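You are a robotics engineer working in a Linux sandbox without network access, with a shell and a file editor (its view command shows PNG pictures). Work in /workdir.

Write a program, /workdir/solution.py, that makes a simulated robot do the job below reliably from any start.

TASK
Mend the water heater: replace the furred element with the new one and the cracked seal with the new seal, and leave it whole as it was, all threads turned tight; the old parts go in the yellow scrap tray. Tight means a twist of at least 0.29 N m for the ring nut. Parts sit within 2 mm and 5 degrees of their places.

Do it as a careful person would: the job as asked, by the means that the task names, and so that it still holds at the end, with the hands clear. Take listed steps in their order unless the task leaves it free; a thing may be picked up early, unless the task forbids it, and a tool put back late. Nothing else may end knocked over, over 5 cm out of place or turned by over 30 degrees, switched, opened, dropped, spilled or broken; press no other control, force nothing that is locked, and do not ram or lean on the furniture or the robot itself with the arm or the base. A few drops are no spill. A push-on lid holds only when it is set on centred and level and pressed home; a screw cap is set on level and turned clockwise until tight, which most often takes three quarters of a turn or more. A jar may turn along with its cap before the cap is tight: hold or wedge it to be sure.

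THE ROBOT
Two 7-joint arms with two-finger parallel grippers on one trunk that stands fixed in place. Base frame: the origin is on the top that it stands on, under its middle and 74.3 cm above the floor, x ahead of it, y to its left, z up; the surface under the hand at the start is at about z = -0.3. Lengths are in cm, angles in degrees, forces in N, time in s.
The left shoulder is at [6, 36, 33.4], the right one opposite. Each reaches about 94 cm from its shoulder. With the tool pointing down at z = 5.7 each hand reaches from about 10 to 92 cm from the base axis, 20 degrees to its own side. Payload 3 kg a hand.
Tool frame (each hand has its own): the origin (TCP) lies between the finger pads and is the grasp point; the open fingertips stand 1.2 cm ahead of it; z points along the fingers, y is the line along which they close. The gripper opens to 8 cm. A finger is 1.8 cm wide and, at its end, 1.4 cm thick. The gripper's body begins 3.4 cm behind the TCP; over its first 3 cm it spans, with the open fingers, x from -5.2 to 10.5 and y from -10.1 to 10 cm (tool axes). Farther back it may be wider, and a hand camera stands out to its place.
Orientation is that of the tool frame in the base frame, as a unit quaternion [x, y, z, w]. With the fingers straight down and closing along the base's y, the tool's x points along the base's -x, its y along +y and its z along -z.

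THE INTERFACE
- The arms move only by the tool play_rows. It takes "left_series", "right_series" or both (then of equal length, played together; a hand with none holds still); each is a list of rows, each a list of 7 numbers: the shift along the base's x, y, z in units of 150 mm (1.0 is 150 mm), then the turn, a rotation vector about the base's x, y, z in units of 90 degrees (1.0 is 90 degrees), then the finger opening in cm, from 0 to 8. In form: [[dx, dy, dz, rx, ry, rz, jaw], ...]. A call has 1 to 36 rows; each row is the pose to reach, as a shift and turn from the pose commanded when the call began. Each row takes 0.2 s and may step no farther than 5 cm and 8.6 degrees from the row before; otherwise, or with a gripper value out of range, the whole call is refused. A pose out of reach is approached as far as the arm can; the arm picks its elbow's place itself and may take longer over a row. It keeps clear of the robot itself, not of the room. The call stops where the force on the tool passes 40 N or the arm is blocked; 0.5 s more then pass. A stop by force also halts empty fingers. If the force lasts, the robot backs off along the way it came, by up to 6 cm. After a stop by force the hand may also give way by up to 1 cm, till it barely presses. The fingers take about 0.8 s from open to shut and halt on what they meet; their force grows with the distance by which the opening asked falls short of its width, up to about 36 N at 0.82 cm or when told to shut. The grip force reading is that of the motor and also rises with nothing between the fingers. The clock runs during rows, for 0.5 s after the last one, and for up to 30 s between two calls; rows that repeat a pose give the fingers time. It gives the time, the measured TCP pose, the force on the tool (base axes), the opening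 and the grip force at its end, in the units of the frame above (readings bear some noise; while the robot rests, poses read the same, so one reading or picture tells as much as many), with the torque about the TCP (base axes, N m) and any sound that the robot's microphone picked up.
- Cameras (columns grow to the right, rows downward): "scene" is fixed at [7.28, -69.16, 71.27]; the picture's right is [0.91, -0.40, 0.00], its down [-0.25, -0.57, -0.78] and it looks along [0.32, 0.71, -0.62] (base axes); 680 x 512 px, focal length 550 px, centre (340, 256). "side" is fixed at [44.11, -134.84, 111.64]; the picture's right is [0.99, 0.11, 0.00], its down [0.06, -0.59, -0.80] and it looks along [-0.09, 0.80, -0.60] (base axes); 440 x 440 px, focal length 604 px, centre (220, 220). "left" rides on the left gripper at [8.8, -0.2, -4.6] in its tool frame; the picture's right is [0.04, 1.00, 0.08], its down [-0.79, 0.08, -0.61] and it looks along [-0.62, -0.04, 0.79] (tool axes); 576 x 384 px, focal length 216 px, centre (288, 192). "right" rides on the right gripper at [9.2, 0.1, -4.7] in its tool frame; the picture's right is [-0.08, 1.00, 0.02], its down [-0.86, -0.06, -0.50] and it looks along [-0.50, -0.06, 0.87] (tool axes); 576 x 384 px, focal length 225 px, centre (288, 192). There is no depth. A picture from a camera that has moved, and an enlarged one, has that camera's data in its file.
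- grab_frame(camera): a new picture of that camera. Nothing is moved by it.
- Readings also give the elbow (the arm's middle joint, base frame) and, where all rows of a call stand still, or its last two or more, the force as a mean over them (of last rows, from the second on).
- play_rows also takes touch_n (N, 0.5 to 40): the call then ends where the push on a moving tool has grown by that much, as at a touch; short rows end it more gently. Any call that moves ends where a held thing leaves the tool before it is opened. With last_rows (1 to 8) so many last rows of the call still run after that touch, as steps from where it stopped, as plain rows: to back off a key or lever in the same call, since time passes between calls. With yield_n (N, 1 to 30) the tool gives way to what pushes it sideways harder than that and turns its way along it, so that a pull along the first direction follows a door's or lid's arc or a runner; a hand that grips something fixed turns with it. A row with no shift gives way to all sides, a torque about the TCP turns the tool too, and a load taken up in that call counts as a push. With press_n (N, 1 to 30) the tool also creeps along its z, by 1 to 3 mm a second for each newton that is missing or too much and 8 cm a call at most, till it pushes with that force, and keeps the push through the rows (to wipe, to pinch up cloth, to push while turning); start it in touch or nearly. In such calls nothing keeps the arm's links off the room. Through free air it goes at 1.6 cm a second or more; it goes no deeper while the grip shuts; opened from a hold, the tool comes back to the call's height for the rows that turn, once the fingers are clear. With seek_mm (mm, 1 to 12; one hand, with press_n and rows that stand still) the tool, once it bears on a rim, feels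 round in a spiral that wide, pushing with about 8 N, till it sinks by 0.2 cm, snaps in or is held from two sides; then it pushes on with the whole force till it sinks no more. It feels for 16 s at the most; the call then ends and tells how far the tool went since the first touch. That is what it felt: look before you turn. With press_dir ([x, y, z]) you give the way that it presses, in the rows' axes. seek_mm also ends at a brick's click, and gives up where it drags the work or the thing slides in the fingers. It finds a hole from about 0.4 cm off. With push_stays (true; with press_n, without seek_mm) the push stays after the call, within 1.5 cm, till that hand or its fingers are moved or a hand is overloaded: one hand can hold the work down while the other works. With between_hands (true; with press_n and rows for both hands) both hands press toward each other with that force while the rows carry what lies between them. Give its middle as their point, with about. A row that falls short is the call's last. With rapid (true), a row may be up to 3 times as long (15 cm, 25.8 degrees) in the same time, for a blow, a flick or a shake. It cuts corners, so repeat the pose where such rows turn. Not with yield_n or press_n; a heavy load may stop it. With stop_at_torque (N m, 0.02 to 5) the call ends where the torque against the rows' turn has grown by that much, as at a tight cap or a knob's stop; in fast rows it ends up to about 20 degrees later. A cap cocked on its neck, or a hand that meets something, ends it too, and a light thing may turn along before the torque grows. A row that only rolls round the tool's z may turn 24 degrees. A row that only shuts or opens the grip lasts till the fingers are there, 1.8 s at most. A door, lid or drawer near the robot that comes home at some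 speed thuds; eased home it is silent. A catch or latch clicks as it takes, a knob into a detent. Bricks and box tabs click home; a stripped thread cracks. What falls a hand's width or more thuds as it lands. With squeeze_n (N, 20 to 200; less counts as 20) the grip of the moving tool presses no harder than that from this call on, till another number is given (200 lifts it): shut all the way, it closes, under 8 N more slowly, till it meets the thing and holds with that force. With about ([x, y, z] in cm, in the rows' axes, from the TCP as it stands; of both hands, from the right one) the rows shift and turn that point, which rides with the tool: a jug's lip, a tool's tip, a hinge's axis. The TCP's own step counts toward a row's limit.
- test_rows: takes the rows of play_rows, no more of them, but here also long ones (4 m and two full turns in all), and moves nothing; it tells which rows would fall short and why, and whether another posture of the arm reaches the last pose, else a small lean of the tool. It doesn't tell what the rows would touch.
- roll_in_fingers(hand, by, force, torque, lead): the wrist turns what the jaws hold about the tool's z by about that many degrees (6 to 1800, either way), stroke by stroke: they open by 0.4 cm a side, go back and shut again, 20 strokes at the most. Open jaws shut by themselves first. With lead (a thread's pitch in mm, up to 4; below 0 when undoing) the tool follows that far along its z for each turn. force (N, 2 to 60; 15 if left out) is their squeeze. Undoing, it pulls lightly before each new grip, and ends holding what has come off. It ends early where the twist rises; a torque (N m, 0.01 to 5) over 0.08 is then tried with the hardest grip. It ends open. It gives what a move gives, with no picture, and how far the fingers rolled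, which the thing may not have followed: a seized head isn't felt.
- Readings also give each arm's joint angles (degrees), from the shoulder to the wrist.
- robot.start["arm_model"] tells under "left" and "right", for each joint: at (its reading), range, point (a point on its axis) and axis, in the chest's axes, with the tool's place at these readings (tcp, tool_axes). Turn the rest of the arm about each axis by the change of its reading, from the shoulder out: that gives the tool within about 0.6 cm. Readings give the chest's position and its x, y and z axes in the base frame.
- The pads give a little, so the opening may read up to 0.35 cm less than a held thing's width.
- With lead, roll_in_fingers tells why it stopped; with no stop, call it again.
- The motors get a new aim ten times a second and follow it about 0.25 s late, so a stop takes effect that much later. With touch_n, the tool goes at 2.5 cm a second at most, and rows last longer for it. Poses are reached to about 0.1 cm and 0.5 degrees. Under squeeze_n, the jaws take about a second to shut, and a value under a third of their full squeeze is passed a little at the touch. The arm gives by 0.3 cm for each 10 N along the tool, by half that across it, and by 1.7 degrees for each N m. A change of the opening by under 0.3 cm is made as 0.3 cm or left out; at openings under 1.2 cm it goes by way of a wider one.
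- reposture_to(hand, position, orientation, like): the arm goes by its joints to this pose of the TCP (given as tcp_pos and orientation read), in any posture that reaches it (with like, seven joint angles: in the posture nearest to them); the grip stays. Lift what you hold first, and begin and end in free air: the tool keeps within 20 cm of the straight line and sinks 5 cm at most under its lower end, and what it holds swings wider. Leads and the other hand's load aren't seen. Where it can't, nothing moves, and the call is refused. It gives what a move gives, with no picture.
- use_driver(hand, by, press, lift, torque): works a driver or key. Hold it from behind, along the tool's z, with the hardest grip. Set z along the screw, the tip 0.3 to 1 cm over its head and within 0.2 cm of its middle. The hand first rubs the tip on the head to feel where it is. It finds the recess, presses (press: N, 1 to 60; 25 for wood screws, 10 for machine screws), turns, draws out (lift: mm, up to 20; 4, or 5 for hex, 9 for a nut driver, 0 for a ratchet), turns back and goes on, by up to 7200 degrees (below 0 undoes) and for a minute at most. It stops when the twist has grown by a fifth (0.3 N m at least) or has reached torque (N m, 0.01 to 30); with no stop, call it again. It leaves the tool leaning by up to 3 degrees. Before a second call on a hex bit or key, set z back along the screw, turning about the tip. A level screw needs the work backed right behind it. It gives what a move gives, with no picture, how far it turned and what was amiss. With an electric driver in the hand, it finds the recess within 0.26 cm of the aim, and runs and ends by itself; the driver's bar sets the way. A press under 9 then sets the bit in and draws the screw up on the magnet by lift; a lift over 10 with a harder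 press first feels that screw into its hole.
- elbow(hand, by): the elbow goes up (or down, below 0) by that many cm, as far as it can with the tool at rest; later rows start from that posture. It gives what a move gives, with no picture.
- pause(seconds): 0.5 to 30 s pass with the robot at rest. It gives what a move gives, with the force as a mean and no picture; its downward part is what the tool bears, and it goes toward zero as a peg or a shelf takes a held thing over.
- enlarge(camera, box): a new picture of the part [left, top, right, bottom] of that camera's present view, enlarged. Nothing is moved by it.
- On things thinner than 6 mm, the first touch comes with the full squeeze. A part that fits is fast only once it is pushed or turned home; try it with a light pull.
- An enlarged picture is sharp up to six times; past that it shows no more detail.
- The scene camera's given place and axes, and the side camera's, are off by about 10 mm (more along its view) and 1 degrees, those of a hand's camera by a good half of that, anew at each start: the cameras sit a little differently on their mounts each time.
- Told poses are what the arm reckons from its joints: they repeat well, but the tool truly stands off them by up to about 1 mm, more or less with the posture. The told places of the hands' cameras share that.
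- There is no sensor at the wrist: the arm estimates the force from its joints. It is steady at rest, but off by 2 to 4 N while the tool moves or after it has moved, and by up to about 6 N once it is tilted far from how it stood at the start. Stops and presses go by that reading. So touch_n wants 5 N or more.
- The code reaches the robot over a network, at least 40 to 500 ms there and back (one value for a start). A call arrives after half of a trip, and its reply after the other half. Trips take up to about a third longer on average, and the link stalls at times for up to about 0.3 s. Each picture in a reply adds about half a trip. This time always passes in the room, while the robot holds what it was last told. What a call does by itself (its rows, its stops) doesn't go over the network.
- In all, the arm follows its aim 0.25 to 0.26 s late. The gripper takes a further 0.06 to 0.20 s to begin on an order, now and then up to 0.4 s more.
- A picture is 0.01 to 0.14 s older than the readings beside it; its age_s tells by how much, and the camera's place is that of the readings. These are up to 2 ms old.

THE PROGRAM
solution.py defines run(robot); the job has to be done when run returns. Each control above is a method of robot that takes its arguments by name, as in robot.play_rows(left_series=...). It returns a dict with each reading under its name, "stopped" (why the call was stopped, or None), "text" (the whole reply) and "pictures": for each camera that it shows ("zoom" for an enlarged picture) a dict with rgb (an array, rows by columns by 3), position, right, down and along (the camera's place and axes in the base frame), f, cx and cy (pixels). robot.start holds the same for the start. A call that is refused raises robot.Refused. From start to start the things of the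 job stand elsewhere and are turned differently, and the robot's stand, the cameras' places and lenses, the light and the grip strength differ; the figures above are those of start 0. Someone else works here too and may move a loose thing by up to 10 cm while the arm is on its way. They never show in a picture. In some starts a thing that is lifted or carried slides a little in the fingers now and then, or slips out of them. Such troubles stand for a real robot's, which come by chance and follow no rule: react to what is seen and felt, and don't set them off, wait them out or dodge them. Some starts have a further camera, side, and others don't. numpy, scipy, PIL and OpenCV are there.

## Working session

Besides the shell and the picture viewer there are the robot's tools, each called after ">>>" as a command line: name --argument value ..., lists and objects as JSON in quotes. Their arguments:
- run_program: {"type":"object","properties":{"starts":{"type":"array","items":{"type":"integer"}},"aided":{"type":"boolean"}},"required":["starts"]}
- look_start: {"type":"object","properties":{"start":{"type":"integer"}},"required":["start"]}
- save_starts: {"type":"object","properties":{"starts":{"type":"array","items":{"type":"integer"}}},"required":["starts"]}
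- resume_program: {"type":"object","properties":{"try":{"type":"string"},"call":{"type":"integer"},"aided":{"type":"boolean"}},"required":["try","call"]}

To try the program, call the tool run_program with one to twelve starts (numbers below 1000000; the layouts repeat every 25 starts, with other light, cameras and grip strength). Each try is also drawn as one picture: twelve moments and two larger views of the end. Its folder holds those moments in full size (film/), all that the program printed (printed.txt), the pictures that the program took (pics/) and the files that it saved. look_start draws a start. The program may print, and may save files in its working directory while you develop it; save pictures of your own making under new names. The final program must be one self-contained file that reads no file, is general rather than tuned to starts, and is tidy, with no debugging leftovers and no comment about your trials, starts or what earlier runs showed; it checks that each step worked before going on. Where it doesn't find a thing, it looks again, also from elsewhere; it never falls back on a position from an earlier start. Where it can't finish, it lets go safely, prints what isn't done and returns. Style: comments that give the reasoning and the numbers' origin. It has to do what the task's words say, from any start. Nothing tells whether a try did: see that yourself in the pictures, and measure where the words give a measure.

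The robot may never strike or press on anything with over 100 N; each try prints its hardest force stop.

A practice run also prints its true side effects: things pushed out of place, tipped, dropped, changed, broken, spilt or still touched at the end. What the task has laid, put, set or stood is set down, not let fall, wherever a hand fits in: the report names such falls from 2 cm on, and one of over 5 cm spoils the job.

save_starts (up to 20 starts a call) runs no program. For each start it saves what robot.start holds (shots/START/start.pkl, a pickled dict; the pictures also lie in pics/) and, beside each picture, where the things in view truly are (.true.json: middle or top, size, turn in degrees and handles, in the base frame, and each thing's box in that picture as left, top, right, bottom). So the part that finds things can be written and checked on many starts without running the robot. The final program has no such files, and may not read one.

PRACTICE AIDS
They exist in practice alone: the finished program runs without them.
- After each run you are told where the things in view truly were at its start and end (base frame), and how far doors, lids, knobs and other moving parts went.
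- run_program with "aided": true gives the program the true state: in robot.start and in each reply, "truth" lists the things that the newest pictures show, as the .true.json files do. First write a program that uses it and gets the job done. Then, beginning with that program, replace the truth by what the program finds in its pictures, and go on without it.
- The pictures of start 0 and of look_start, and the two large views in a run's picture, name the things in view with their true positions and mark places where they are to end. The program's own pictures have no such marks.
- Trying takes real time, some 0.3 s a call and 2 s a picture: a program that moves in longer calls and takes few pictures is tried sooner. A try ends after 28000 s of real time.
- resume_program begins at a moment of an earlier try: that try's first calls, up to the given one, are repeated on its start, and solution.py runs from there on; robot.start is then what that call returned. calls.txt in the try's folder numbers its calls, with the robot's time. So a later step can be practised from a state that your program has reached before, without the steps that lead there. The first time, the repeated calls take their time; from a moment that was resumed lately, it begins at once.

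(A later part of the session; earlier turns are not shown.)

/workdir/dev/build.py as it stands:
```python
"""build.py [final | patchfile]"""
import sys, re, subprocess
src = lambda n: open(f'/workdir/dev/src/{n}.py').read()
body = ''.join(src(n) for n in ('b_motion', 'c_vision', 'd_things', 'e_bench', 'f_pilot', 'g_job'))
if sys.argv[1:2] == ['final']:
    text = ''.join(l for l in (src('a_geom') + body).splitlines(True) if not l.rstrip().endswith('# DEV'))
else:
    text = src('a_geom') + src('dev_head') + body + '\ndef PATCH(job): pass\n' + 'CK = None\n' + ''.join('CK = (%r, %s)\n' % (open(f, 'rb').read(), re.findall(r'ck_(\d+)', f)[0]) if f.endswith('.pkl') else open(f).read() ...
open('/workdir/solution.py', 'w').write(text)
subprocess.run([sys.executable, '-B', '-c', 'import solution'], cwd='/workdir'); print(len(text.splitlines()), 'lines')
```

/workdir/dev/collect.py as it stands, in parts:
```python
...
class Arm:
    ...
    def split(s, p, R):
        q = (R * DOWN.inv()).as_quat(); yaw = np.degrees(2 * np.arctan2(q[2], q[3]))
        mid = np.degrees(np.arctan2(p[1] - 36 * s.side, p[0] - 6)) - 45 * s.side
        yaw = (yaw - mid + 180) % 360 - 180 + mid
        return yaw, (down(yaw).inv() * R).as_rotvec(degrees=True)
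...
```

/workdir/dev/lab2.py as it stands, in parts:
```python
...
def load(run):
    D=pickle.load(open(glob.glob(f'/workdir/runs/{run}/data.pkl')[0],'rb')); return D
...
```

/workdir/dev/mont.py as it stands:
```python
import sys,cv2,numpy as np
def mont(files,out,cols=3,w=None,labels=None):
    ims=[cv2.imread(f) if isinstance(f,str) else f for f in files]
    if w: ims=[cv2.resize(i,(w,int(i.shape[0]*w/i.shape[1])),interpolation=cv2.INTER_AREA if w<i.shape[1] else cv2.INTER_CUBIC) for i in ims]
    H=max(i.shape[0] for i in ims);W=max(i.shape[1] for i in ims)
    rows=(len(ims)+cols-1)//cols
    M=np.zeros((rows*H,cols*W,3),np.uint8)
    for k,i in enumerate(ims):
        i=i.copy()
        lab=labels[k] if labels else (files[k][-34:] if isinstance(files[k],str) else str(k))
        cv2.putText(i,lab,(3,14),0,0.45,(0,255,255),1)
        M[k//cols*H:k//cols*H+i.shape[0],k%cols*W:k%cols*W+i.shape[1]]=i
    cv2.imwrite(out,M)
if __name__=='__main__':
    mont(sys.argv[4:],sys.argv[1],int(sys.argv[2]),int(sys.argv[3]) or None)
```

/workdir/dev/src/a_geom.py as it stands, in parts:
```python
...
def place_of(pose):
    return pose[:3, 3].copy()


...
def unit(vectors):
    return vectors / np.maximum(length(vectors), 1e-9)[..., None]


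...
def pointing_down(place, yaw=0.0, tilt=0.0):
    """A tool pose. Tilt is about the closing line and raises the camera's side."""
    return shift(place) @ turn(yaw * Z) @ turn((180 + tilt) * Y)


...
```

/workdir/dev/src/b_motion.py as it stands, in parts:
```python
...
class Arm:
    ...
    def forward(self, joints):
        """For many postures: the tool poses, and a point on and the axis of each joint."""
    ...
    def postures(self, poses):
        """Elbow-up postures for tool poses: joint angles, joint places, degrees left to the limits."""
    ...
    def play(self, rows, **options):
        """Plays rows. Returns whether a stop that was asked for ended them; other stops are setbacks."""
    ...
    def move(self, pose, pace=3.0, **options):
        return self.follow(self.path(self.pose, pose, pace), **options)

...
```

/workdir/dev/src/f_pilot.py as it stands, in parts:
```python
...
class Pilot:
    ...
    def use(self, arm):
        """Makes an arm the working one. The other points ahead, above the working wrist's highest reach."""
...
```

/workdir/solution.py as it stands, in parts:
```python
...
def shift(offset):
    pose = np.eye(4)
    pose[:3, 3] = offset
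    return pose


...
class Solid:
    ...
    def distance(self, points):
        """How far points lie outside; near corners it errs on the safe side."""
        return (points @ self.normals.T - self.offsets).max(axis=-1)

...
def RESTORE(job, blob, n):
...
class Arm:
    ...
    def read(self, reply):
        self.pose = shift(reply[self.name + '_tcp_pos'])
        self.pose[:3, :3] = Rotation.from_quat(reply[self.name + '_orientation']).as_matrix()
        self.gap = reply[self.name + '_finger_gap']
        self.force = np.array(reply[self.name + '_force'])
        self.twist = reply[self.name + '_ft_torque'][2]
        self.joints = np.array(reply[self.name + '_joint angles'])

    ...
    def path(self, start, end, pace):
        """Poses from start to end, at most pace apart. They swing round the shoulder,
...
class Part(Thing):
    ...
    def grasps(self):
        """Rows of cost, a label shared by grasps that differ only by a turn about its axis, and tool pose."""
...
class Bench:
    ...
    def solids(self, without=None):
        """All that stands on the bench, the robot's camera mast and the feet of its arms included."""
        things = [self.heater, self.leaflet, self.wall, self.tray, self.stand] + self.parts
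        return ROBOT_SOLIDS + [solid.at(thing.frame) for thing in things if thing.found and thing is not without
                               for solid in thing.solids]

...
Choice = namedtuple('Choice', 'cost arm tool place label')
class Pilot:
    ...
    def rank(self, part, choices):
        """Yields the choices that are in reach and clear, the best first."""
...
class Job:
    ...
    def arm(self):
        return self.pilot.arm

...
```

View /tmp/m.png

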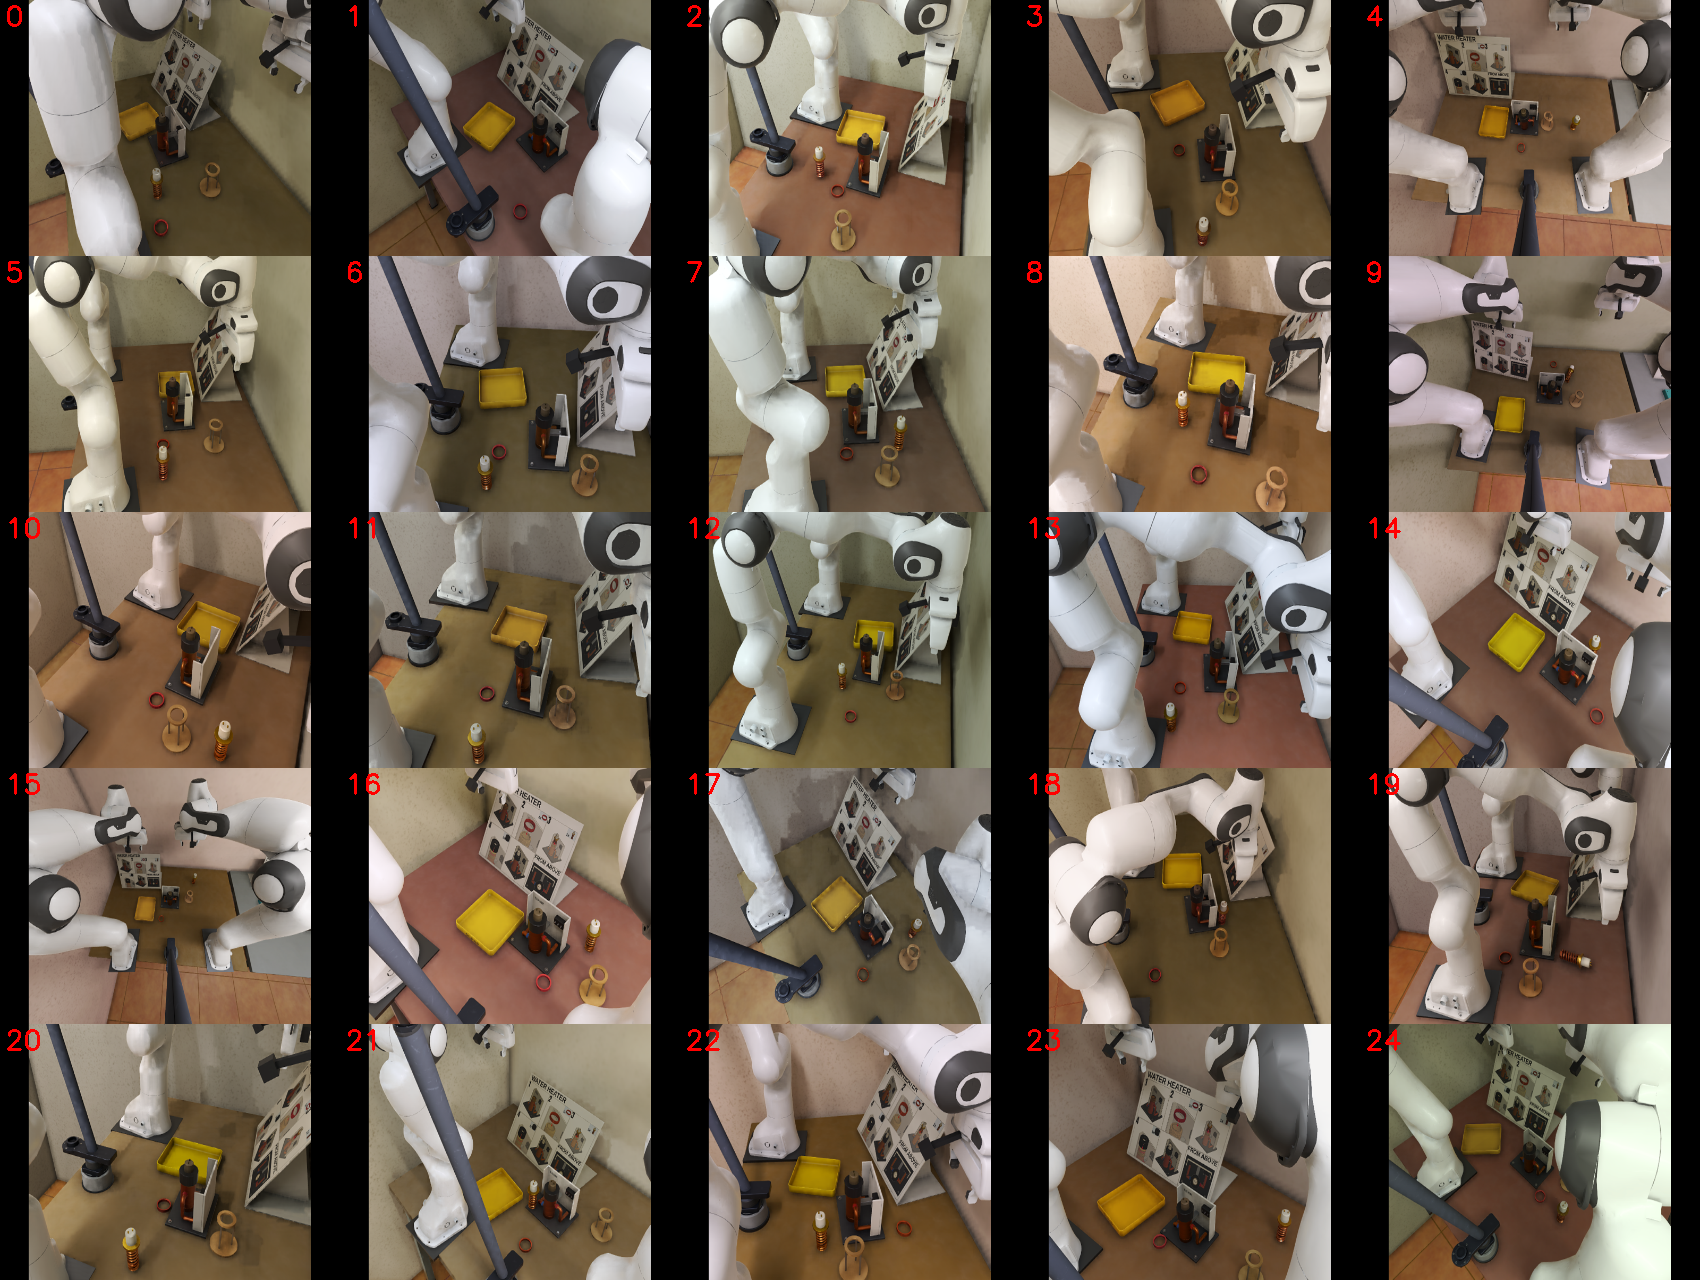

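```bash
cd /workdir && v(){ grep -v "^\[[0-9 ]*\]       [rl] " runs/058_start$1/log.txt | cut -c1-190; }; echo 126; v 126 | grep -A14 "== put the cracked" | head -22; echo 134; v 134 | grep -E "find new|saw.*new|go " | head -8; echo 144; v 144 | grep -E "find new|saw.*new" | head -14;  echo 146; grep -A12 -m1 "== fit the new seal" runs/058_start146/log.txt | cut -c1-330; echo 132; v 132 | grep -B8 -A3 "not to be seen"
```

```text
126
[231 25] == put the cracked seal in the tray call 118
[236 25]   survey 1 []
[244 28]   go right [33.9  6.2 13.7] [102.0, array([-0.,  0., -0.])] cost 2.0 (2, 0)
[246 28]   saw#32 cracked seal  [36.17  6.55 12.16] lean 1.3 yaw -3.3 s 1.069 [0.83] ERR [ 0.07 -0.04  0.14] tilt 0 dyaw -0.3
[248 28]   saw#33 cracked seal  [36.17  6.58 12.11] lean 0.3 yaw -3.3 s 1.069 [0.81 0.88] ERR [ 0.07 -0.02  0.09] tilt 0 dyaw -0.3
[251 28]    lower False 0.02
[254 29]   saw#34 cracked seal  [35.99  6.46 14.22] lean 5.1 yaw -3.6 s 1.069 [0.9] ERR [ 0.03 -0.02  0.  ] tilt 5 dyaw 0.4
[254 29]    in hand [-0.01  0.21  0.18] [-4.9  1.3 -0. ]
[254 30]    test right [24.5 25.4  2. ] (row 14: the arm would meet the other arm; short by 1.8 cm and 0.0 degrees; another posture of the arm reaches the last pose)
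[254 30]    route room 1.0
[260 30]   go right [25.6 23.9  2. ] [97.0, array([ 5., -1.,  0.])] cost 5.5 None
[262 30]   saw#36 cracked seal  [27.89 24.24  3.44] lean 2.7 yaw -8.1 s 1.069 [0.81] ERR [ 0.07 -0.06  0.02] tilt 3 dyaw 0.9
[262 30]    in hand [ 0.05 -0.07 -0.06] [ 2.6  0.3 -0.1]
[263 31]   saw#37 cracked seal  [29.6  22.68  1.85] lean 34.8 yaw -6.0 s 1.069 [0.72] ERR [ 1.75 -1.35  0.74] tilt 1 dyaw 3.0
[263 31]    in hand [ 1.68 -1.56 -0.82] [ 2.6 34.9 -0.9]
--
[270 31] == put the cracked seal in the tray call 141
Stopped: there is no place to set the cracked seal down. Not done: put the cracked seal in the tray; fit the new seal; fit the new element; screw the ring nut on tight; see that the old part
[280 33]    lower True 2.2
[283 33]    lower True 2.22
[290 33] end
134
[59 13]   find new seal 12 [(0.82, [55.0, -8.0, -1.0]), (0.77, [45.0, -19.0, 0.0]), (0.69, [53.0, -22.0, 0.0])]
[59 14]   saw#12 new seal  [55.04 -8.5  -0.96] lean 1.2 yaw -0.0 s 1.070 [0.86 0.77 0.7  0.85 0.89] ERR [ 0.34  0.09 -0.68] tilt 0 dyaw -83.0
[59 15]   saw#13 new seal  [ 45.33 -19.79  -0.3 ] lean 15.1 yaw 0.6 s 1.070 [0.77 0.76 0.82 0.69 0.71] ERR [ -9.4  -11.07  -0.04] tilt 0 dyaw -82.4
[59 17]   find new element 12 [(0.62, [37.0, 1.0, -0.0]), (0.55, [40.0, 37.0, 0.0]), (0.55, [24.0, 11.0, -0.0])]
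[59 31]   find new element 12 [(0.91, [42.0, -19.0, 1.0]), (0.71, [41.0, 38.0, 2.0]), (0.68, [5.0, -26.0, 1.0])]
[59 32]   saw#16 new element  [ 42.5  -19.04   1.26] lean 84.4 yaw -23.7 s 1.070 [0.87 0.93 0.9  0.91 0.94] ERR [-0.3   0.13 -0.15] tilt 85 dyaw 7.3
[85 33]   go right [31.3 -7.4 14. ] [36.0, array([ 0., 10.,  0.])] cost 3.0 (0, 10)
[181 33]   go right [52.3 -4.6  3. ] [78.0, array([ 0.,  0., -0.])] cost 2.2 None
144
[61 13]   find new seal 12 [(0.78, [16.0, -21.0, -1.0]), (0.7, [27.0, -34.0, 0.0]), (0.6, [25.0, -3.0, -0.0])]
[61 15]   saw#12 new seal  [ 16.   -20.62  -0.71] lean 1.0 yaw -0.0 s 1.066 [0.7  0.72 0.78 0.88 0.75] ERR [ 0.   -0.12 -0.13] tilt 0 dyaw -71.0
[61 16]   find new element 12 [(0.63, [34.0, -2.0, -0.0]), (0.6, [18.0, -20.0, 0.0]), (0.57, [38.0, -18.0, -1.0])]
[61 20]   saw#14 new element  [ 16.67 -20.56  -0.73] lean 9.2 yaw -0.3 s 1.066 [0.46 0.59 0.41 0.72 0.74] ERR [-26.16  -0.37   3.56] tilt 85 dyaw 51.7
[102 23]   find new element 15 [(0.65, [26.0, -32.0, -1.0])]
[102 27]   find new element 15 [(0.66, [31.0, -27.0, 2.0]), (0.62, [26.0, -7.0, 2.0]), (0.61, [9.0, -27.0, 2.0])]
[102 34]   find new element 15 [(0.55, [8.0, -24.0, 1.0]), (0.53, [20.0, -40.0, 1.0]), (0.53, [4.0, -27.0, 1.0])]
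[102 39]   find new element 15 [(0.69, [32.0, -27.0, 3.0]), (0.63, [12.0, -27.0, 3.0]), (0.62, [28.0, -26.0, 4.0])]
[102 45]   find new element 12 [(0.61, [26.0, -33.0, -1.0]), (0.57, [57.0, 48.0, 0.0]), (0.51, [35.0, 16.0, 0.0])]
[102 64]   find new element 12 [(0.7, [38.0, -17.0, 2.0]), (0.63, [61.0, 52.0, 1.0]), (0.6, [61.0, 37.0, 2.0])]
[102 66]   saw#28 new element  [ 37.99 -17.89   0.8 ] lean 86.8 yaw -24.0 s 1.066 [0.65 0.8  0.65 0.89 0.82] ERR [-0.06 -0.72 -0.57] tilt 85 dyaw 28.0
[514 127]   saw#79 new seal  [ 16.11 -20.54  -0.56] lean 0.2 yaw 0.0 s 1.066 [0.92] ERR [ 0.11 -0.04  0.02] tilt 0 dyaw -71.0
[516 127]   saw#80 new seal  [ 16.08 -20.53  -0.51] lean 0.2 yaw 0.0 s 1.066 [0.9  0.93] ERR [ 0.08 -0.03  0.07] tilt 0 dyaw -71.0
[522 128]   saw#81 new seal  [ 16.13 -20.45   1.46] lean 0.6 yaw 0.0 s 1.066 [0.97] ERR [ 0.04 -0.05  0.04] tilt 0 dyaw -73.0
146
[315 30] == fit the new seal call 141
[315 30]    route room 0.3
[318 30]       r [21.04, 23.3, 19.24] F [0.0, 0.8, -0.5] T 0.08 gap 1.81 0.0 [ 44  24  34 113 -19  48   6] []  ['right hand out of reach, approached as far as the arm can: row 6 (row 6: the arm would meet the other arm; short by 1.1 cm and 0.0 degrees)'] 
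Trying again to fit the new seal: a pose was out of reach.
[324 30]       r [21.03, 23.32, 19.31] F [-0.4, 1.0, -0.4] T 0.12 gap 2.81 0.1 [ 44  24  34 113 -19  48   6] []  ['right hand out of reach, approached as far as the arm can: row 1 (row 1: the arm would meet the other arm; short by 0.8 cm and 0.0 degrees)'] 
[324 30] == fit the new seal call 145
[324 30]    route room 0.3
[325 30]       r [21.03, 23.31, 19.3] F [-0.3, 1.1, -0.4] T 0.11 gap 2.81 0.0 [ 44  24  34 113 -19  48   6] []  ['right hand out of reach, approached as far as the arm can: row 1 (row 1: the arm would meet the other arm; short by 1.8 cm and 0.0 degrees)'] 
Trying again to fit the new seal: a pose was out of reach.
[331 30]       r [21.03, 23.32, 19.3] F [-0.3, 1.1, -0.4] T 0.12 gap 3.81 0.1 [ 44  24  34 113 -19  48   6] []  ['right hand out of reach, approached as far as the arm can: row 1 (row 1: the arm would meet the other arm; short by 0.9 cm and 0.0 degrees)'] 
[331 30] == fit the new seal call 149
[331 30]    route room 0.3
[332 30]       r [21.03, 23.32, 19.3] F [-0.2, 1.1, -0.4] T 0.12 gap 3.81 0.0 [ 44  24  34 113 -19  48   6] []  ['right hand out of reach, approached as far as the arm can: row 1 (row 1: the arm would meet the other arm; short by 1.8 cm and 0.0 degrees)'] 
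132
[247 27]   saw#31 cracked seal  [29.25 -3.9  11.08] lean 0.3 yaw -4.6 s 1.046 [0.84 0.93] ERR [-0.05  0.    0.05] tilt 0 dyaw 0.4
[250 27]    lower False -0.05
[253 27]   saw#32 cracked seal  [29.23 -3.78 13.39] lean 0.6 yaw -4.6 s 1.046 [0.9] ERR [-0.06  0.02  0.06] tilt 0 dyaw 1.4
[253 27]    in hand [0.   0.12 0.01] [-0.1  0.2  0. ]
[259 28]   go right [26.9 16.9  1.2] [91.0, array([ 0., -0.,  0.])] cost 2.2 None
[260 29]   saw#34 cracked seal  [29.05 16.99  2.54] lean 0.2 yaw 76.5 s 1.046 [0.85] ERR [ 0.05 -0.01  0.01] tilt 0 dyaw 1.5
[260 29]    in hand [-0.03 -0.03  0.07] [-0.1  0.   0. ]
[262 29]   not located cracked seal [0.63380282] [29.07379905 16.86511063  0.27816721]
Trying again to put the cracked seal in the tray: the cracked seal is not to be seen in the fingers.
[268 29] == put the cracked seal in the tray call 137
[271 30]   go right [26.9 16.9  1.3] [91.0, array([ 0., -0.,  0.])] cost 2.1 None
[272 30]   saw#37 cracked seal  [29.04 16.91  2.58] lean 0.3 yaw 76.5 s 1.046 [0.85] ERR [0.04 0.01 0.05] tilt 1 dyaw 1.5
```

```bash
cd /workdir
cat > dev/off.py <<'EOF'
"""offline job from a checkpoint: job=make('runs/X/ck_N.pkl')"""
import sys,pickle; sys.path.insert(0,'/workdir'); sys.dont_write_bytecode=True
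from solution import *
import solution
np.set_printoptions(suppress=True, linewidth=250, legacy='1.25')
class Fake:
    start=pickle.load(open('/workdir/shots/0/start.pkl','rb')); Refused=KeyError
def make(ck):
    job=Job(Fake()); RESTORE(job,open(ck,'rb').read(),0); return job
EOF
python3 dev/build.py; cat > /tmp/map.py <<'EOF'
import sys,time; sys.path.insert(0,'dev')
from off import *
job=make(sys.argv[1]); b=job.bench; P=job.pilot
part=getattr(b,sys.argv[2]); b.new_seal.found=b.new_element.found=b.stand.found=b.nut.found=False; part.found=True
for y in range(-44,1,4):
    row=''
    for x in range(6,31,3):
        part.pose=shift((x,y,b.level))
        if min(s.distance(np.array([x,y,0.5])) for s in b.solids(part))<1.5: row+='    #    '; continue
        ch=next(P.rank(part,[Choice(c,P.arms[0],t,part.pose,l) for c,l,t in part.grasps()]),None)
        row+=' %3.0f/%-4d'%(ch.cost,ch.label[1]) if ch else '    -    '
    print('%4d'%y,row)
EOF
ls runs/058_start143/*.pkl; time python3 /tmp/map.py runs/058_start143/ck_31.pkl new_seal; python3 /tmp/map.py runs/058_start143/ck_31.pkl new_element
```

```text
1560 lines
runs/058_start143/ck_121.pkl
runs/058_start143/ck_146.pkl
runs/058_start143/ck_177.pkl
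runs/058_start143/ck_31.pkl
runs/058_start143/ck_96.pkl
runs/058_start143/data.pkl
 -44     #        #        #        #      22/50    17/50     8/10     6/10     5/10  
 -40     #        #        #        #      34/50    18/50    11/10     7/10     6/10  
 -36     #        #        #        #      37/50    19/50    16/50     7/10     5/10  
 -32     #        #        #        #      37/50    18/50    11/10     7/10     6/10  
 -28     #        #        #        #      23/50    17/50     8/10     7/10     5/10  
 -24   37/50    34/50    26/50    21/50    17/50     9/10     7/10     5/10     4/10  
 -20   27/50    20/50    17/50    11/10     8/10     7/10     6/10     5/10     4/10  
 -16    9/10     8/10     7/10     7/10     6/10     5/10     4/10     3/10     3/10  
 -12   15/-20    7/-10    7/-10    5/10     4/10     4/10     3/10     3/10     3/10  
  -8   21/50     8/-10    6/-10    3/10     3/10     3/10     3/10     3/10     2/0   
  -4     #      18/50     6/-10    3/10     3/10     3/0      1/0      1/0      0/0   
   0     #      21/50     5/-10    1/0      1/0      1/0      0/0      1/0      5/-10 
 -44     #        #        #        #        -        -        -      13/50    12/30  
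 -40     #        #        #        #        -        -        -      14/50    12/40  
 -36     #        #        #        #        -        -        -      14/50    12/40  
 -32     #        #        #        #        -        -        -      14/50    12/40  
 -28     #        #        #        #        -        -        -      13/50    12/30  
 -24     -        -        -        -        -        -      13/50    12/40    10/40  
 -20     -        -        -        -        -      13/50    12/40    10/40     9/30  
 -16     -        -      16/-40   13/50    13/40    12/30    10/40     9/30     8/20  
 -12     -      27/40    14/50    11/40    10/40     9/30     8/30     7/20     5/20  
  -8     -      14/40    11/40     9/30     8/30     7/20     6/20     5/20     4/10  
  -4     #      12/-30    8/30     7/20     5/20     5/10     4/10     3/10     3/10  
   0     #      10/-30    5/10     4/10     3/10     3/10     1/0      0/0      4/-10 
real	0m36.922s
user	0m36.993s
sys	0m0.112s
```

```bash
cd /workdir && grep -A60 "== fit the new seal" runs/058_start143/log.txt | grep -v "^\[[0-9 ]*\]       [rl] " | cut -c1-200 | awk '!s[substr($0,10,90)]++' | head -30; grep -h "  test " runs/058*/log.txt | sed 's/.*test \([a-z]*\).*: \(.*\); short.*degrees/\1 \2/' | cut -c1-110| sort | uniq -c | sort -rn | head
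```

```text
[316 27] == fit the new seal call 146
[324 27]   survey 1 []
[348 34]   saw#39 heater  [36.12  7.03 -0.42] lean 0.0 yaw 7.1 s 1.029 [0.95 1.  ] ERR [ 0.02 -0.07  0.22] tilt 0 dyaw 0.1
[355 34]   saw#40 heater  [36.13  7.05 -0.47] lean 0.0 yaw 7.0 s 1.027 [0.95 0.99 0.94] ERR [ 0.03 -0.05  0.14] tilt 0 dyaw 0.0
[359 34]   saw#41 heater  [36.15  7.04 -0.42] lean 0.0 yaw 7.1 s 1.028 [0.94 0.98 0.93 0.97] ERR [ 0.05 -0.06  0.21] tilt 0 dyaw 0.1
[364 35]   saw#42 heater  [36.13  7.06 -0.54] lean 0.0 yaw 7.2 s 1.031 [0.95 0.99 0.94 0.97 0.97] ERR [ 0.03 -0.04  0.13] tilt 0 dyaw 0.2
[368 35]   saw#43 heater  [36.13  7.06 -0.57] lean 0.0 yaw 7.1 s 1.031 [0.94 0.99 0.95 0.96 0.96 0.98] ERR [ 0.03 -0.04  0.1 ] tilt 0 dyaw 0.1
[372 35]   saw#44 heater  [36.12  7.07 -0.62] lean 0.0 yaw 7.1 s 1.031 [0.94 1.   0.95 0.96 0.97 0.98 0.97] ERR [ 0.02 -0.03  0.05] tilt 0 dyaw 0.1
[372 35]    route room 0.2
[378 35]   go left [ 19.6 -17.9   1.3] [-75.0, array([-1.,  2.,  0.])] cost 6.4 (2, 0)
[381 36]   saw#45 new seal  [ 17.53 -18.4   -0.69] lean 0.3 yaw 0.0 s 1.037 [0.94] ERR [-0.07  0.   -0.13] tilt 0 dyaw 11.0
[383 36]   not located new seal [0.1048951  0.05109489] [ 15.72282913 -17.74643694   0.14743901]
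Trying again to fit the new seal: the new seal is not where it was.
[392 36] == fit the new seal call 177
[396 36]   survey 1 ['new seal']
[400 36]   survey 2 ['new seal']
[408 36]   survey 3 ['new seal']
[411 36]   survey 4 ['new seal']
[411 37]   find new seal 1.5 [(0.7, [36.0, 7.0, 11.0])]
[411 38]   saw#51 new seal  [36.09  7.04 10.07] lean 5.0 yaw 7.8 s 1.037 [0.7  0.55 0.7  0.6  0.67] ERR [24.58 30.58 10.64] tilt 0 dyaw 21.8
[411 38]   find new seal 15 [(0.6, [46.0, 1.0, -0.0])]
[411 39]   not located new seal [0.66896552 0.56944444 0.6618705  0.46376812 0.26086957] [46.64498786  1.29973647 -0.82996513]
[411 41]   find new seal 15 [(0.71, [23.0, 4.0, 0.0]), (0.68, [46.0, 1.0, 1.0]), (0.66, [46.0, 1.0, 1.0])]
[411 42]   saw#53 new seal  [22.8   2.83  0.04] lean 22.7 yaw -108.0 s 1.037 [0.72 0.63 0.65 0.67 0.82] ERR [11.25 26.16  0.57] tilt 0 dyaw 86.0
Stopped: no hand can get at the new seal. Not done: fit the new seal; fit the new element; screw the ring nut on tight; see that the old parts are still in the tray.
[422 45] end
      4 left the arm would meet the robot's body; another posture of the arm reaches the last pose)
      4 left joint 4 at its end (1 is at the shoulder); another posture of the arm reaches the last pose)
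      3 left joint 2, 4 at its end (1 is at the shoulder); another posture of the arm reaches the last pose)
      1 right the arm would meet the other arm; another posture of the arm reaches the last pose)
      1 right joint 7 at its end (1 is at the shoulder); another posture of the arm reaches the last pose)
      1 right joint 2, 7 at its end (1 is at the shoulder); another posture of the arm reaches the last pose)
      1 left joint 7 at its end (1 is at the shoulder); another posture of the arm reaches the last pose)
```

```bash
cd /workdir && rm -f /tmp/m.png && python3 dev/lab2.py 3 576 058_start143:46,47,48,49,50,53 && cat dev/lab2.py | head -40
```

```text
import sys, pickle, glob, time, json, os
sys.path.insert(0,'/workdir/dev')
from mont import mont
for f in ('a_geom','dev_head','b_motion','c_vision','d_things','e_bench','f_pilot','g_job'): exec(open(f'/workdir/dev/src/{f}.py').read())
np.set_printoptions(precision=2, suppress=True, linewidth=200, legacy='1.25')
def load(run):
    D=pickle.load(open(glob.glob(f'/workdir/runs/{run}/data.pkl')[0],'rb')); return D
def view_of(x):
    a=Arm.__new__(Arm); a.name=x['hand']; a.mount=np.linalg.inv(x['tool'])@camera_pose(x['pic']); a.camera_error=x['E']; a.gap=x['gap']; a.pose=x['tool']
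    pic=dict(x['pic']); pic['rgb']=cv2.imdecode(pic['jpg'],1)[:,:,::-1]
    v=View(a,pic); v.rgb=pic['rgb']; return v
def things(s=1):
    b=Bench(); b.heater.size=np.full(3,s); b.heater.pose=np.eye(4); b.stock()
    return {t.name:t for t in [b.heater,b.leaflet,b.wall,b.tray,b.stand]+b.parts}
def draw(v, items, zoom=1, mask=False):
    im=cv2.resize(v.rgb[:,:,::-1],None,fx=zoom,fy=zoom,interpolation=cv2.INTER_CUBIC)
    if mask: cv2.drawContours(im,[c*zoom for c in cv2.findContours(v.free,cv2.RETR_LIST,cv2.CHAIN_APPROX_SIMPLE)[0]],-1,(255,0,255),1)
    for k,(shape,pose) in enumerate(items):
        own,pts,n,tol=v.trace(shape,np.linalg.inv(v.pose)@pose)
        for p in v.pixels(pts): cv2.circle(im,tuple(np.int32(np.clip(((p+.5)*zoom-.5)*16,-9e4,9e4))),18,[(0,255,0),(255,128,0),(0,0,255),(255,0,255),(255,255,0),(0,255,255)][k%6],-1,cv2.LINE_AA,4)
    return im
if __name__=='__main__':
    # lab2.py cols width run:idx ...
    T=things(); ims=[]; labs=[]
    for a in sys.argv[3:]:
        run,idx=a.split(':'); D=load(run)
        for i in idx.split(','):
            x=D[int(i)]; ims.append(draw(view_of(x),[(T[n].shape,f) for n,f in x['fits']],mask=True)); labs.append(f'{run}#{i} {x["tag"]}')
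    mont(ims,'/tmp/m.png',int(sys.argv[1]),int(sys.argv[2]) or None,labs)
```

View /tmp/m.png

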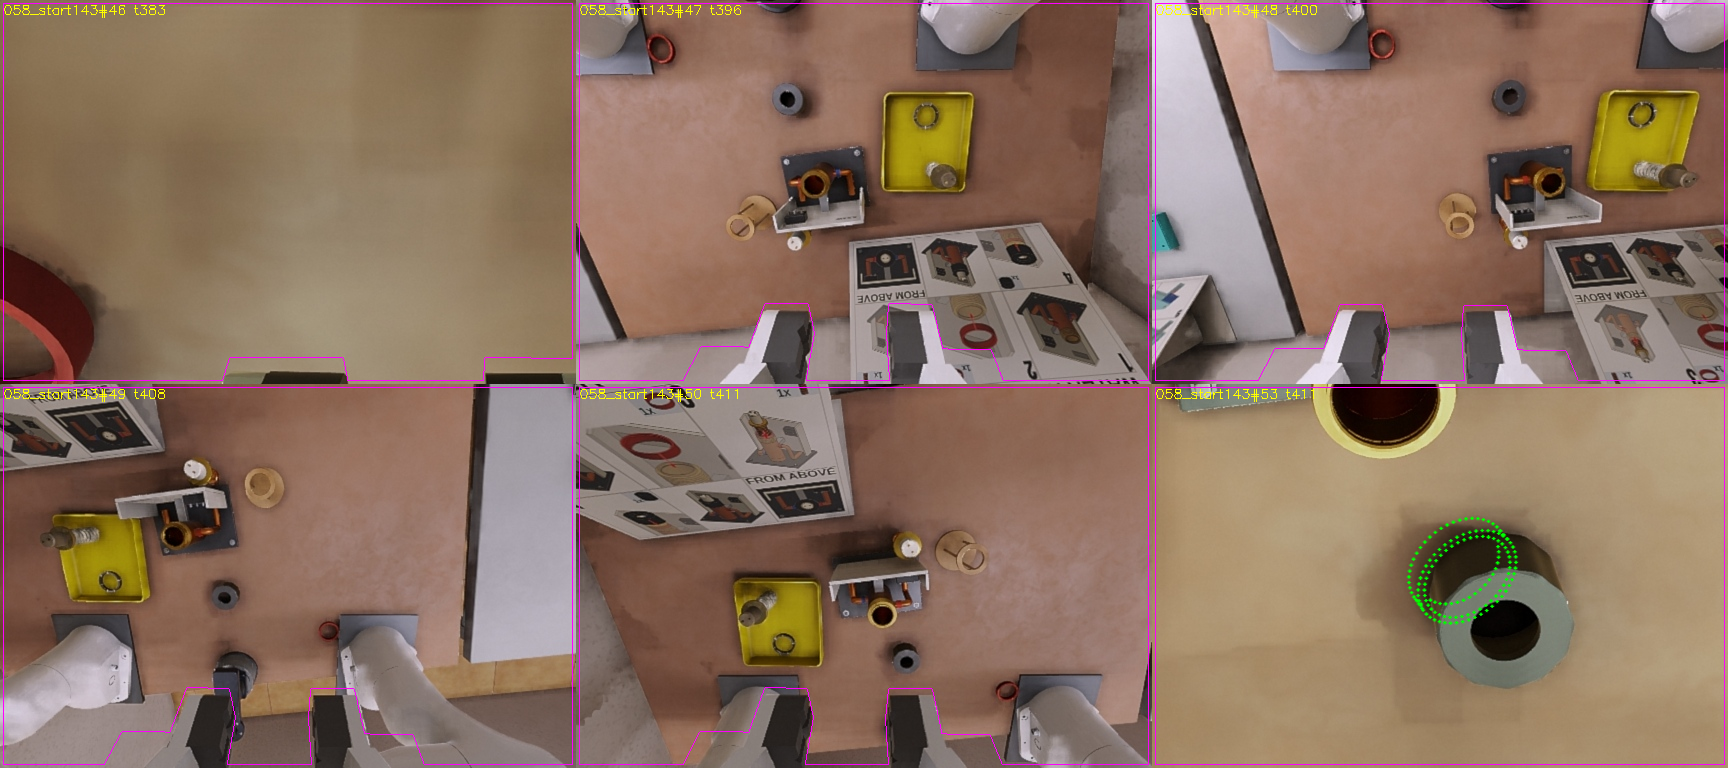

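```bash
cd /workdir && cat > /tmp/p.py <<'EOF'
def PATCH(job):
    def go():
        R=job.robot; P=job.pilot; a=P.arms[1]; P.use(a)
        def rep(tag):
            r=R.pause(seconds=.5); a.read(r); e=np.array(r['left_elbow']); _,pts,_=a.forward(a.joints[None]); w=pts[0,5]; u=unit(w-a.shoulder); up=unit(Z-u*u[2]); side=np.cross(up,u); d=e-a.shoulder
            print('X %-10s t%.0f'%(tag,r['time']), np.round(place_of(a.pose)), np.round(a.joints), 'elbow',np.round(e), 'swivel %.0f'%np.degrees(np.arctan2(d@side,d@up)))
        rep('start')
        for p in ((45,20,35),(40,10,30),(33,0,25),(33,0,22)): a.move(pointing_down(p,-50)); rep('move')
        rep('still'); a.play([[0]*6+[8]]*10); rep('stillrows')
        for y in (-100,-150,-100,-50,0,-50): a.move(pointing_down((33,0,22),y)); rep('yaw%d'%y)
        r=R.elbow(hand='left',by=20); print('X',r['text'].split('\n')[-1]); rep('elbow')
        a.play([[0]*6+[8]]*10); rep('stillrows')
        for p in ((33,0,25),(33,0,22),(33,0,32),(33,0,22),(33,0,32),(22,-25,25),(33,0,25),(33,10,45),(33,0,25)): a.move(pointing_down(p,-50)); rep('move')
        for p in ((33,10,45),(22,-25,25),(33,0,25)):
            g=pointing_down(p,-50); q=a.postures([g])[0][0]
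            r=R.reposture_to(hand='left',position=list(p),orientation=Rotation.from_matrix(g[:3,:3]).as_quat().tolist(),like=q.tolist()); print('X',np.round(q),r['text'].split('\n')[-1]); rep('repost')
        for p in ((33,0,22),(33,0,32),(33,0,22),(33,0,32)): a.move(pointing_down(p,-50)); rep('move')
    job.run=go
EOF
python3 dev/build.py /tmp/p.py
```

```text
1578 lines
```

>>> resume_program --try "058_start135" --call 1 --aided true

```text
start 135: the program ran to its end; ended at 99 s after 64 calls; force stops 0; side effects: none; picture: runs/060_start135/film.png
truly, at the start (base frame, cm): new seal middle [28.4, -7.9, -0.1], turned -59.0 degrees; new element middle [52.1, -12.6, 5.6], turned 171.0 degrees; ring nut middle [32.5, 6.6, 11.7], turned -87.0 degrees; furred element middle [32.5, 6.6, 10.1], turned -87.0 degrees; yellow scrap tray top [30.5, 28.7, -0.2], turned -90.0 degrees; leaflet middle [52.2, 44.5, 12.8], turned -86.0 degrees; yellow scrap tray middle [30.5, 28.7, 1.0], turned -90.0 degrees
truly, at the end (base frame, cm): new seal middle [28.4, -7.9, -0.1], turned -59.0 degrees; new element middle [52.1, -12.6, 5.6], turned 171.0 degrees; ring nut middle [32.5, 6.6, 11.7], turned -87.0 degrees; furred element middle [32.5, 6.6, 10.1], turned -87.0 degrees; yellow scrap tray top [30.5, 28.7, -0.2], turned -90.0 degrees; element stand middle [39.3, -14.4, 4.1], turned -140.0 degrees; yellow scrap tray middle [30.5, 28.7, 1.0], turned -90.0 degrees
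[99 1] end
```

```bash
cd /workdir && cut -c1-170 runs/060_start135/log.txt | head -50
```

```text
X start      t7 [46. 32. 42.] [  0. -29.   5. 134.   2.  74.   4.] elbow [-2. 35. 65.] swivel -3
X move       t11 [45. 20. 35.] [ 14. -23.   7. 140.   3.  63. -30.] elbow [ 1. 36. 66.] swivel -3
X move       t14 [40. 10. 30.] [ 20. -19.  16. 143.   7.  55. -18.] elbow [ 2. 35. 66.] swivel -6
X move       t17 [33.  0. 25.] [ 26. -11.  27. 143.   7.  47.  -2.] elbow [ 5. 32. 66.] swivel -5
X move       t19 [33. -0. 22.] [ 25.  -8.  28. 145.   5.  42.  -0.] elbow [ 7. 31. 66.] swivel -4
X still      t20 [33. -0. 22.] [ 25.  -8.  28. 145.   5.  42.  -0.] elbow [ 7. 31. 66.] swivel -4
X stillrows  t24 [33. -0. 22.] [ 25.  -8.  28. 145.   5.  42.  -0.] elbow [ 7. 31. 66.] swivel -4
X yaw-100    t27 [33.  0. 22.] [ 29.  -7.  24. 145.   4.  42. -50.] elbow [ 7. 31. 66.] swivel -3
X yaw-150    t31 [33.  0. 22.] [  33.   -7.   20.  145.    4.   42. -100.] elbow [ 8. 32. 66.] swivel -2
X yaw-100    t34 [33.  0. 22.] [ 30.  -8.  24. 145.   4.  42. -50.] elbow [ 7. 31. 66.] swivel -3
X yaw-50     t38 [33.  0. 22.] [ 26.  -8.  28. 145.   6.  42.  -1.] elbow [ 7. 31. 66.] swivel -4
X yaw0       t41 [33. -0. 22.] [ 22.  -8.  32. 145.   6.  42.  48.] elbow [ 7. 31. 66.] swivel -4
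X yaw-50     t44 [33.  0. 22.] [ 26.  -8.  27. 145.   5.  42.  -1.] elbow [ 7. 31. 66.] swivel -4
X chest axes: [[1.0, 0.0, 0.0], [0.0, 1.0, 0.0], [0.0, 0.0, 1.0]]
X elbow      t46 [33.  0. 22.] [ 26.  -8.  27. 145.   5.  42.  -1.] elbow [ 7. 31. 66.] swivel -4
X stillrows  t50 [33.  0. 22.] [ 26.  -8.  27. 145.   5.  42.  -1.] elbow [ 7. 31. 66.] swivel -4
X move       t52 [33.  0. 25.] [ 26. -11.  27. 143.   7.  47.  -2.] elbow [ 5. 32. 66.] swivel -5
X move       t55 [33.  0. 22.] [ 26.  -8.  27. 145.   5.  42.  -1.] elbow [ 7. 31. 66.] swivel -4
X move       t58 [33. -0. 32.] [ 27. -18.  25. 138.   9.  58.  -4.] elbow [ 2. 34. 66.] swivel -8
X move       t60 [33. -0. 22.] [ 26.  -8.  27. 145.   5.  42.  -1.] elbow [ 7. 31. 66.] swivel -4
X move       t63 [33.  0. 32.] [ 27. -18.  25. 138.   8.  59.  -4.] elbow [ 2. 34. 66.] swivel -8
X move       t67 [ 22. -25.  25.] [ 43.  22.  35. 106. -15.  57.  35.] elbow [16. 20. 60.] swivel 13
X move       t71 [33. -0. 25.] [ 25. -12.  28. 143.   7.  47.  -2.] elbow [ 5. 32. 66.] swivel -6
X move       t75 [33. 10. 45.] [ 23. -35.  16. 133.   9.  81. -15.] elbow [-6. 38. 64.] swivel -14
X move       t78 [33. -0. 25.] [ 24. -12.  29. 143.   8.  47.  -3.] elbow [ 5. 32. 66.] swivel -6
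X [ 44. -33.   0. 134.   0.  80.  -6.] chest axes: [[1.0, 0.0001, 0.0], [-0.0001, 1.0, 0.0], [0.0, 0.0, 1.0]]
X repost     t81 [33. 10. 45.] [ 42. -34.   1. 134.   1.  80.  -6.] elbow [-2. 43. 64.] swivel -1
X [ 75.  19.   0. 106.   0.  55.  25.] chest axes: [[1.0, -0.0001, 0.0], [0.0001, 1.0, 0.0], [0.0, 0.0, 1.0]]
X repost     t85 [ 22. -25.  25.] [ 74.  19.   1. 106.  -0.  55.  26.] elbow [11. 19. 61.] swivel 0
X [ 53. -10.   0. 143.   0.  47.   3.] chest axes: [[1.0, 0.0001, 0.0], [-0.0001, 1.0, 0.0], [0.0, 0.0, 1.0]]
X repost     t88 [33.  0. 25.] [ 52. -10.   1. 143.   0.  47.   3.] elbow [ 7. 34. 66.] swivel -0
X move       t90 [33.  0. 22.] [ 52.  -7.   1. 145.   0.  42.   3.] elbow [ 9. 32. 66.] swivel -0
X move       t93 [33. -0. 32.] [ 52. -16.   2. 138.   1.  58.   3.] elbow [ 5. 36. 66.] swivel -0
X move       t96 [33.  0. 22.] [ 51.  -7.   2. 145.   0.  42.   2.] elbow [ 8. 32. 66.] swivel -0
X move       t99 [33.  0. 32.] [ 50. -16.   3. 138.   1.  58.   3.] elbow [ 5. 36. 66.] swivel -1
[99 1] end
```

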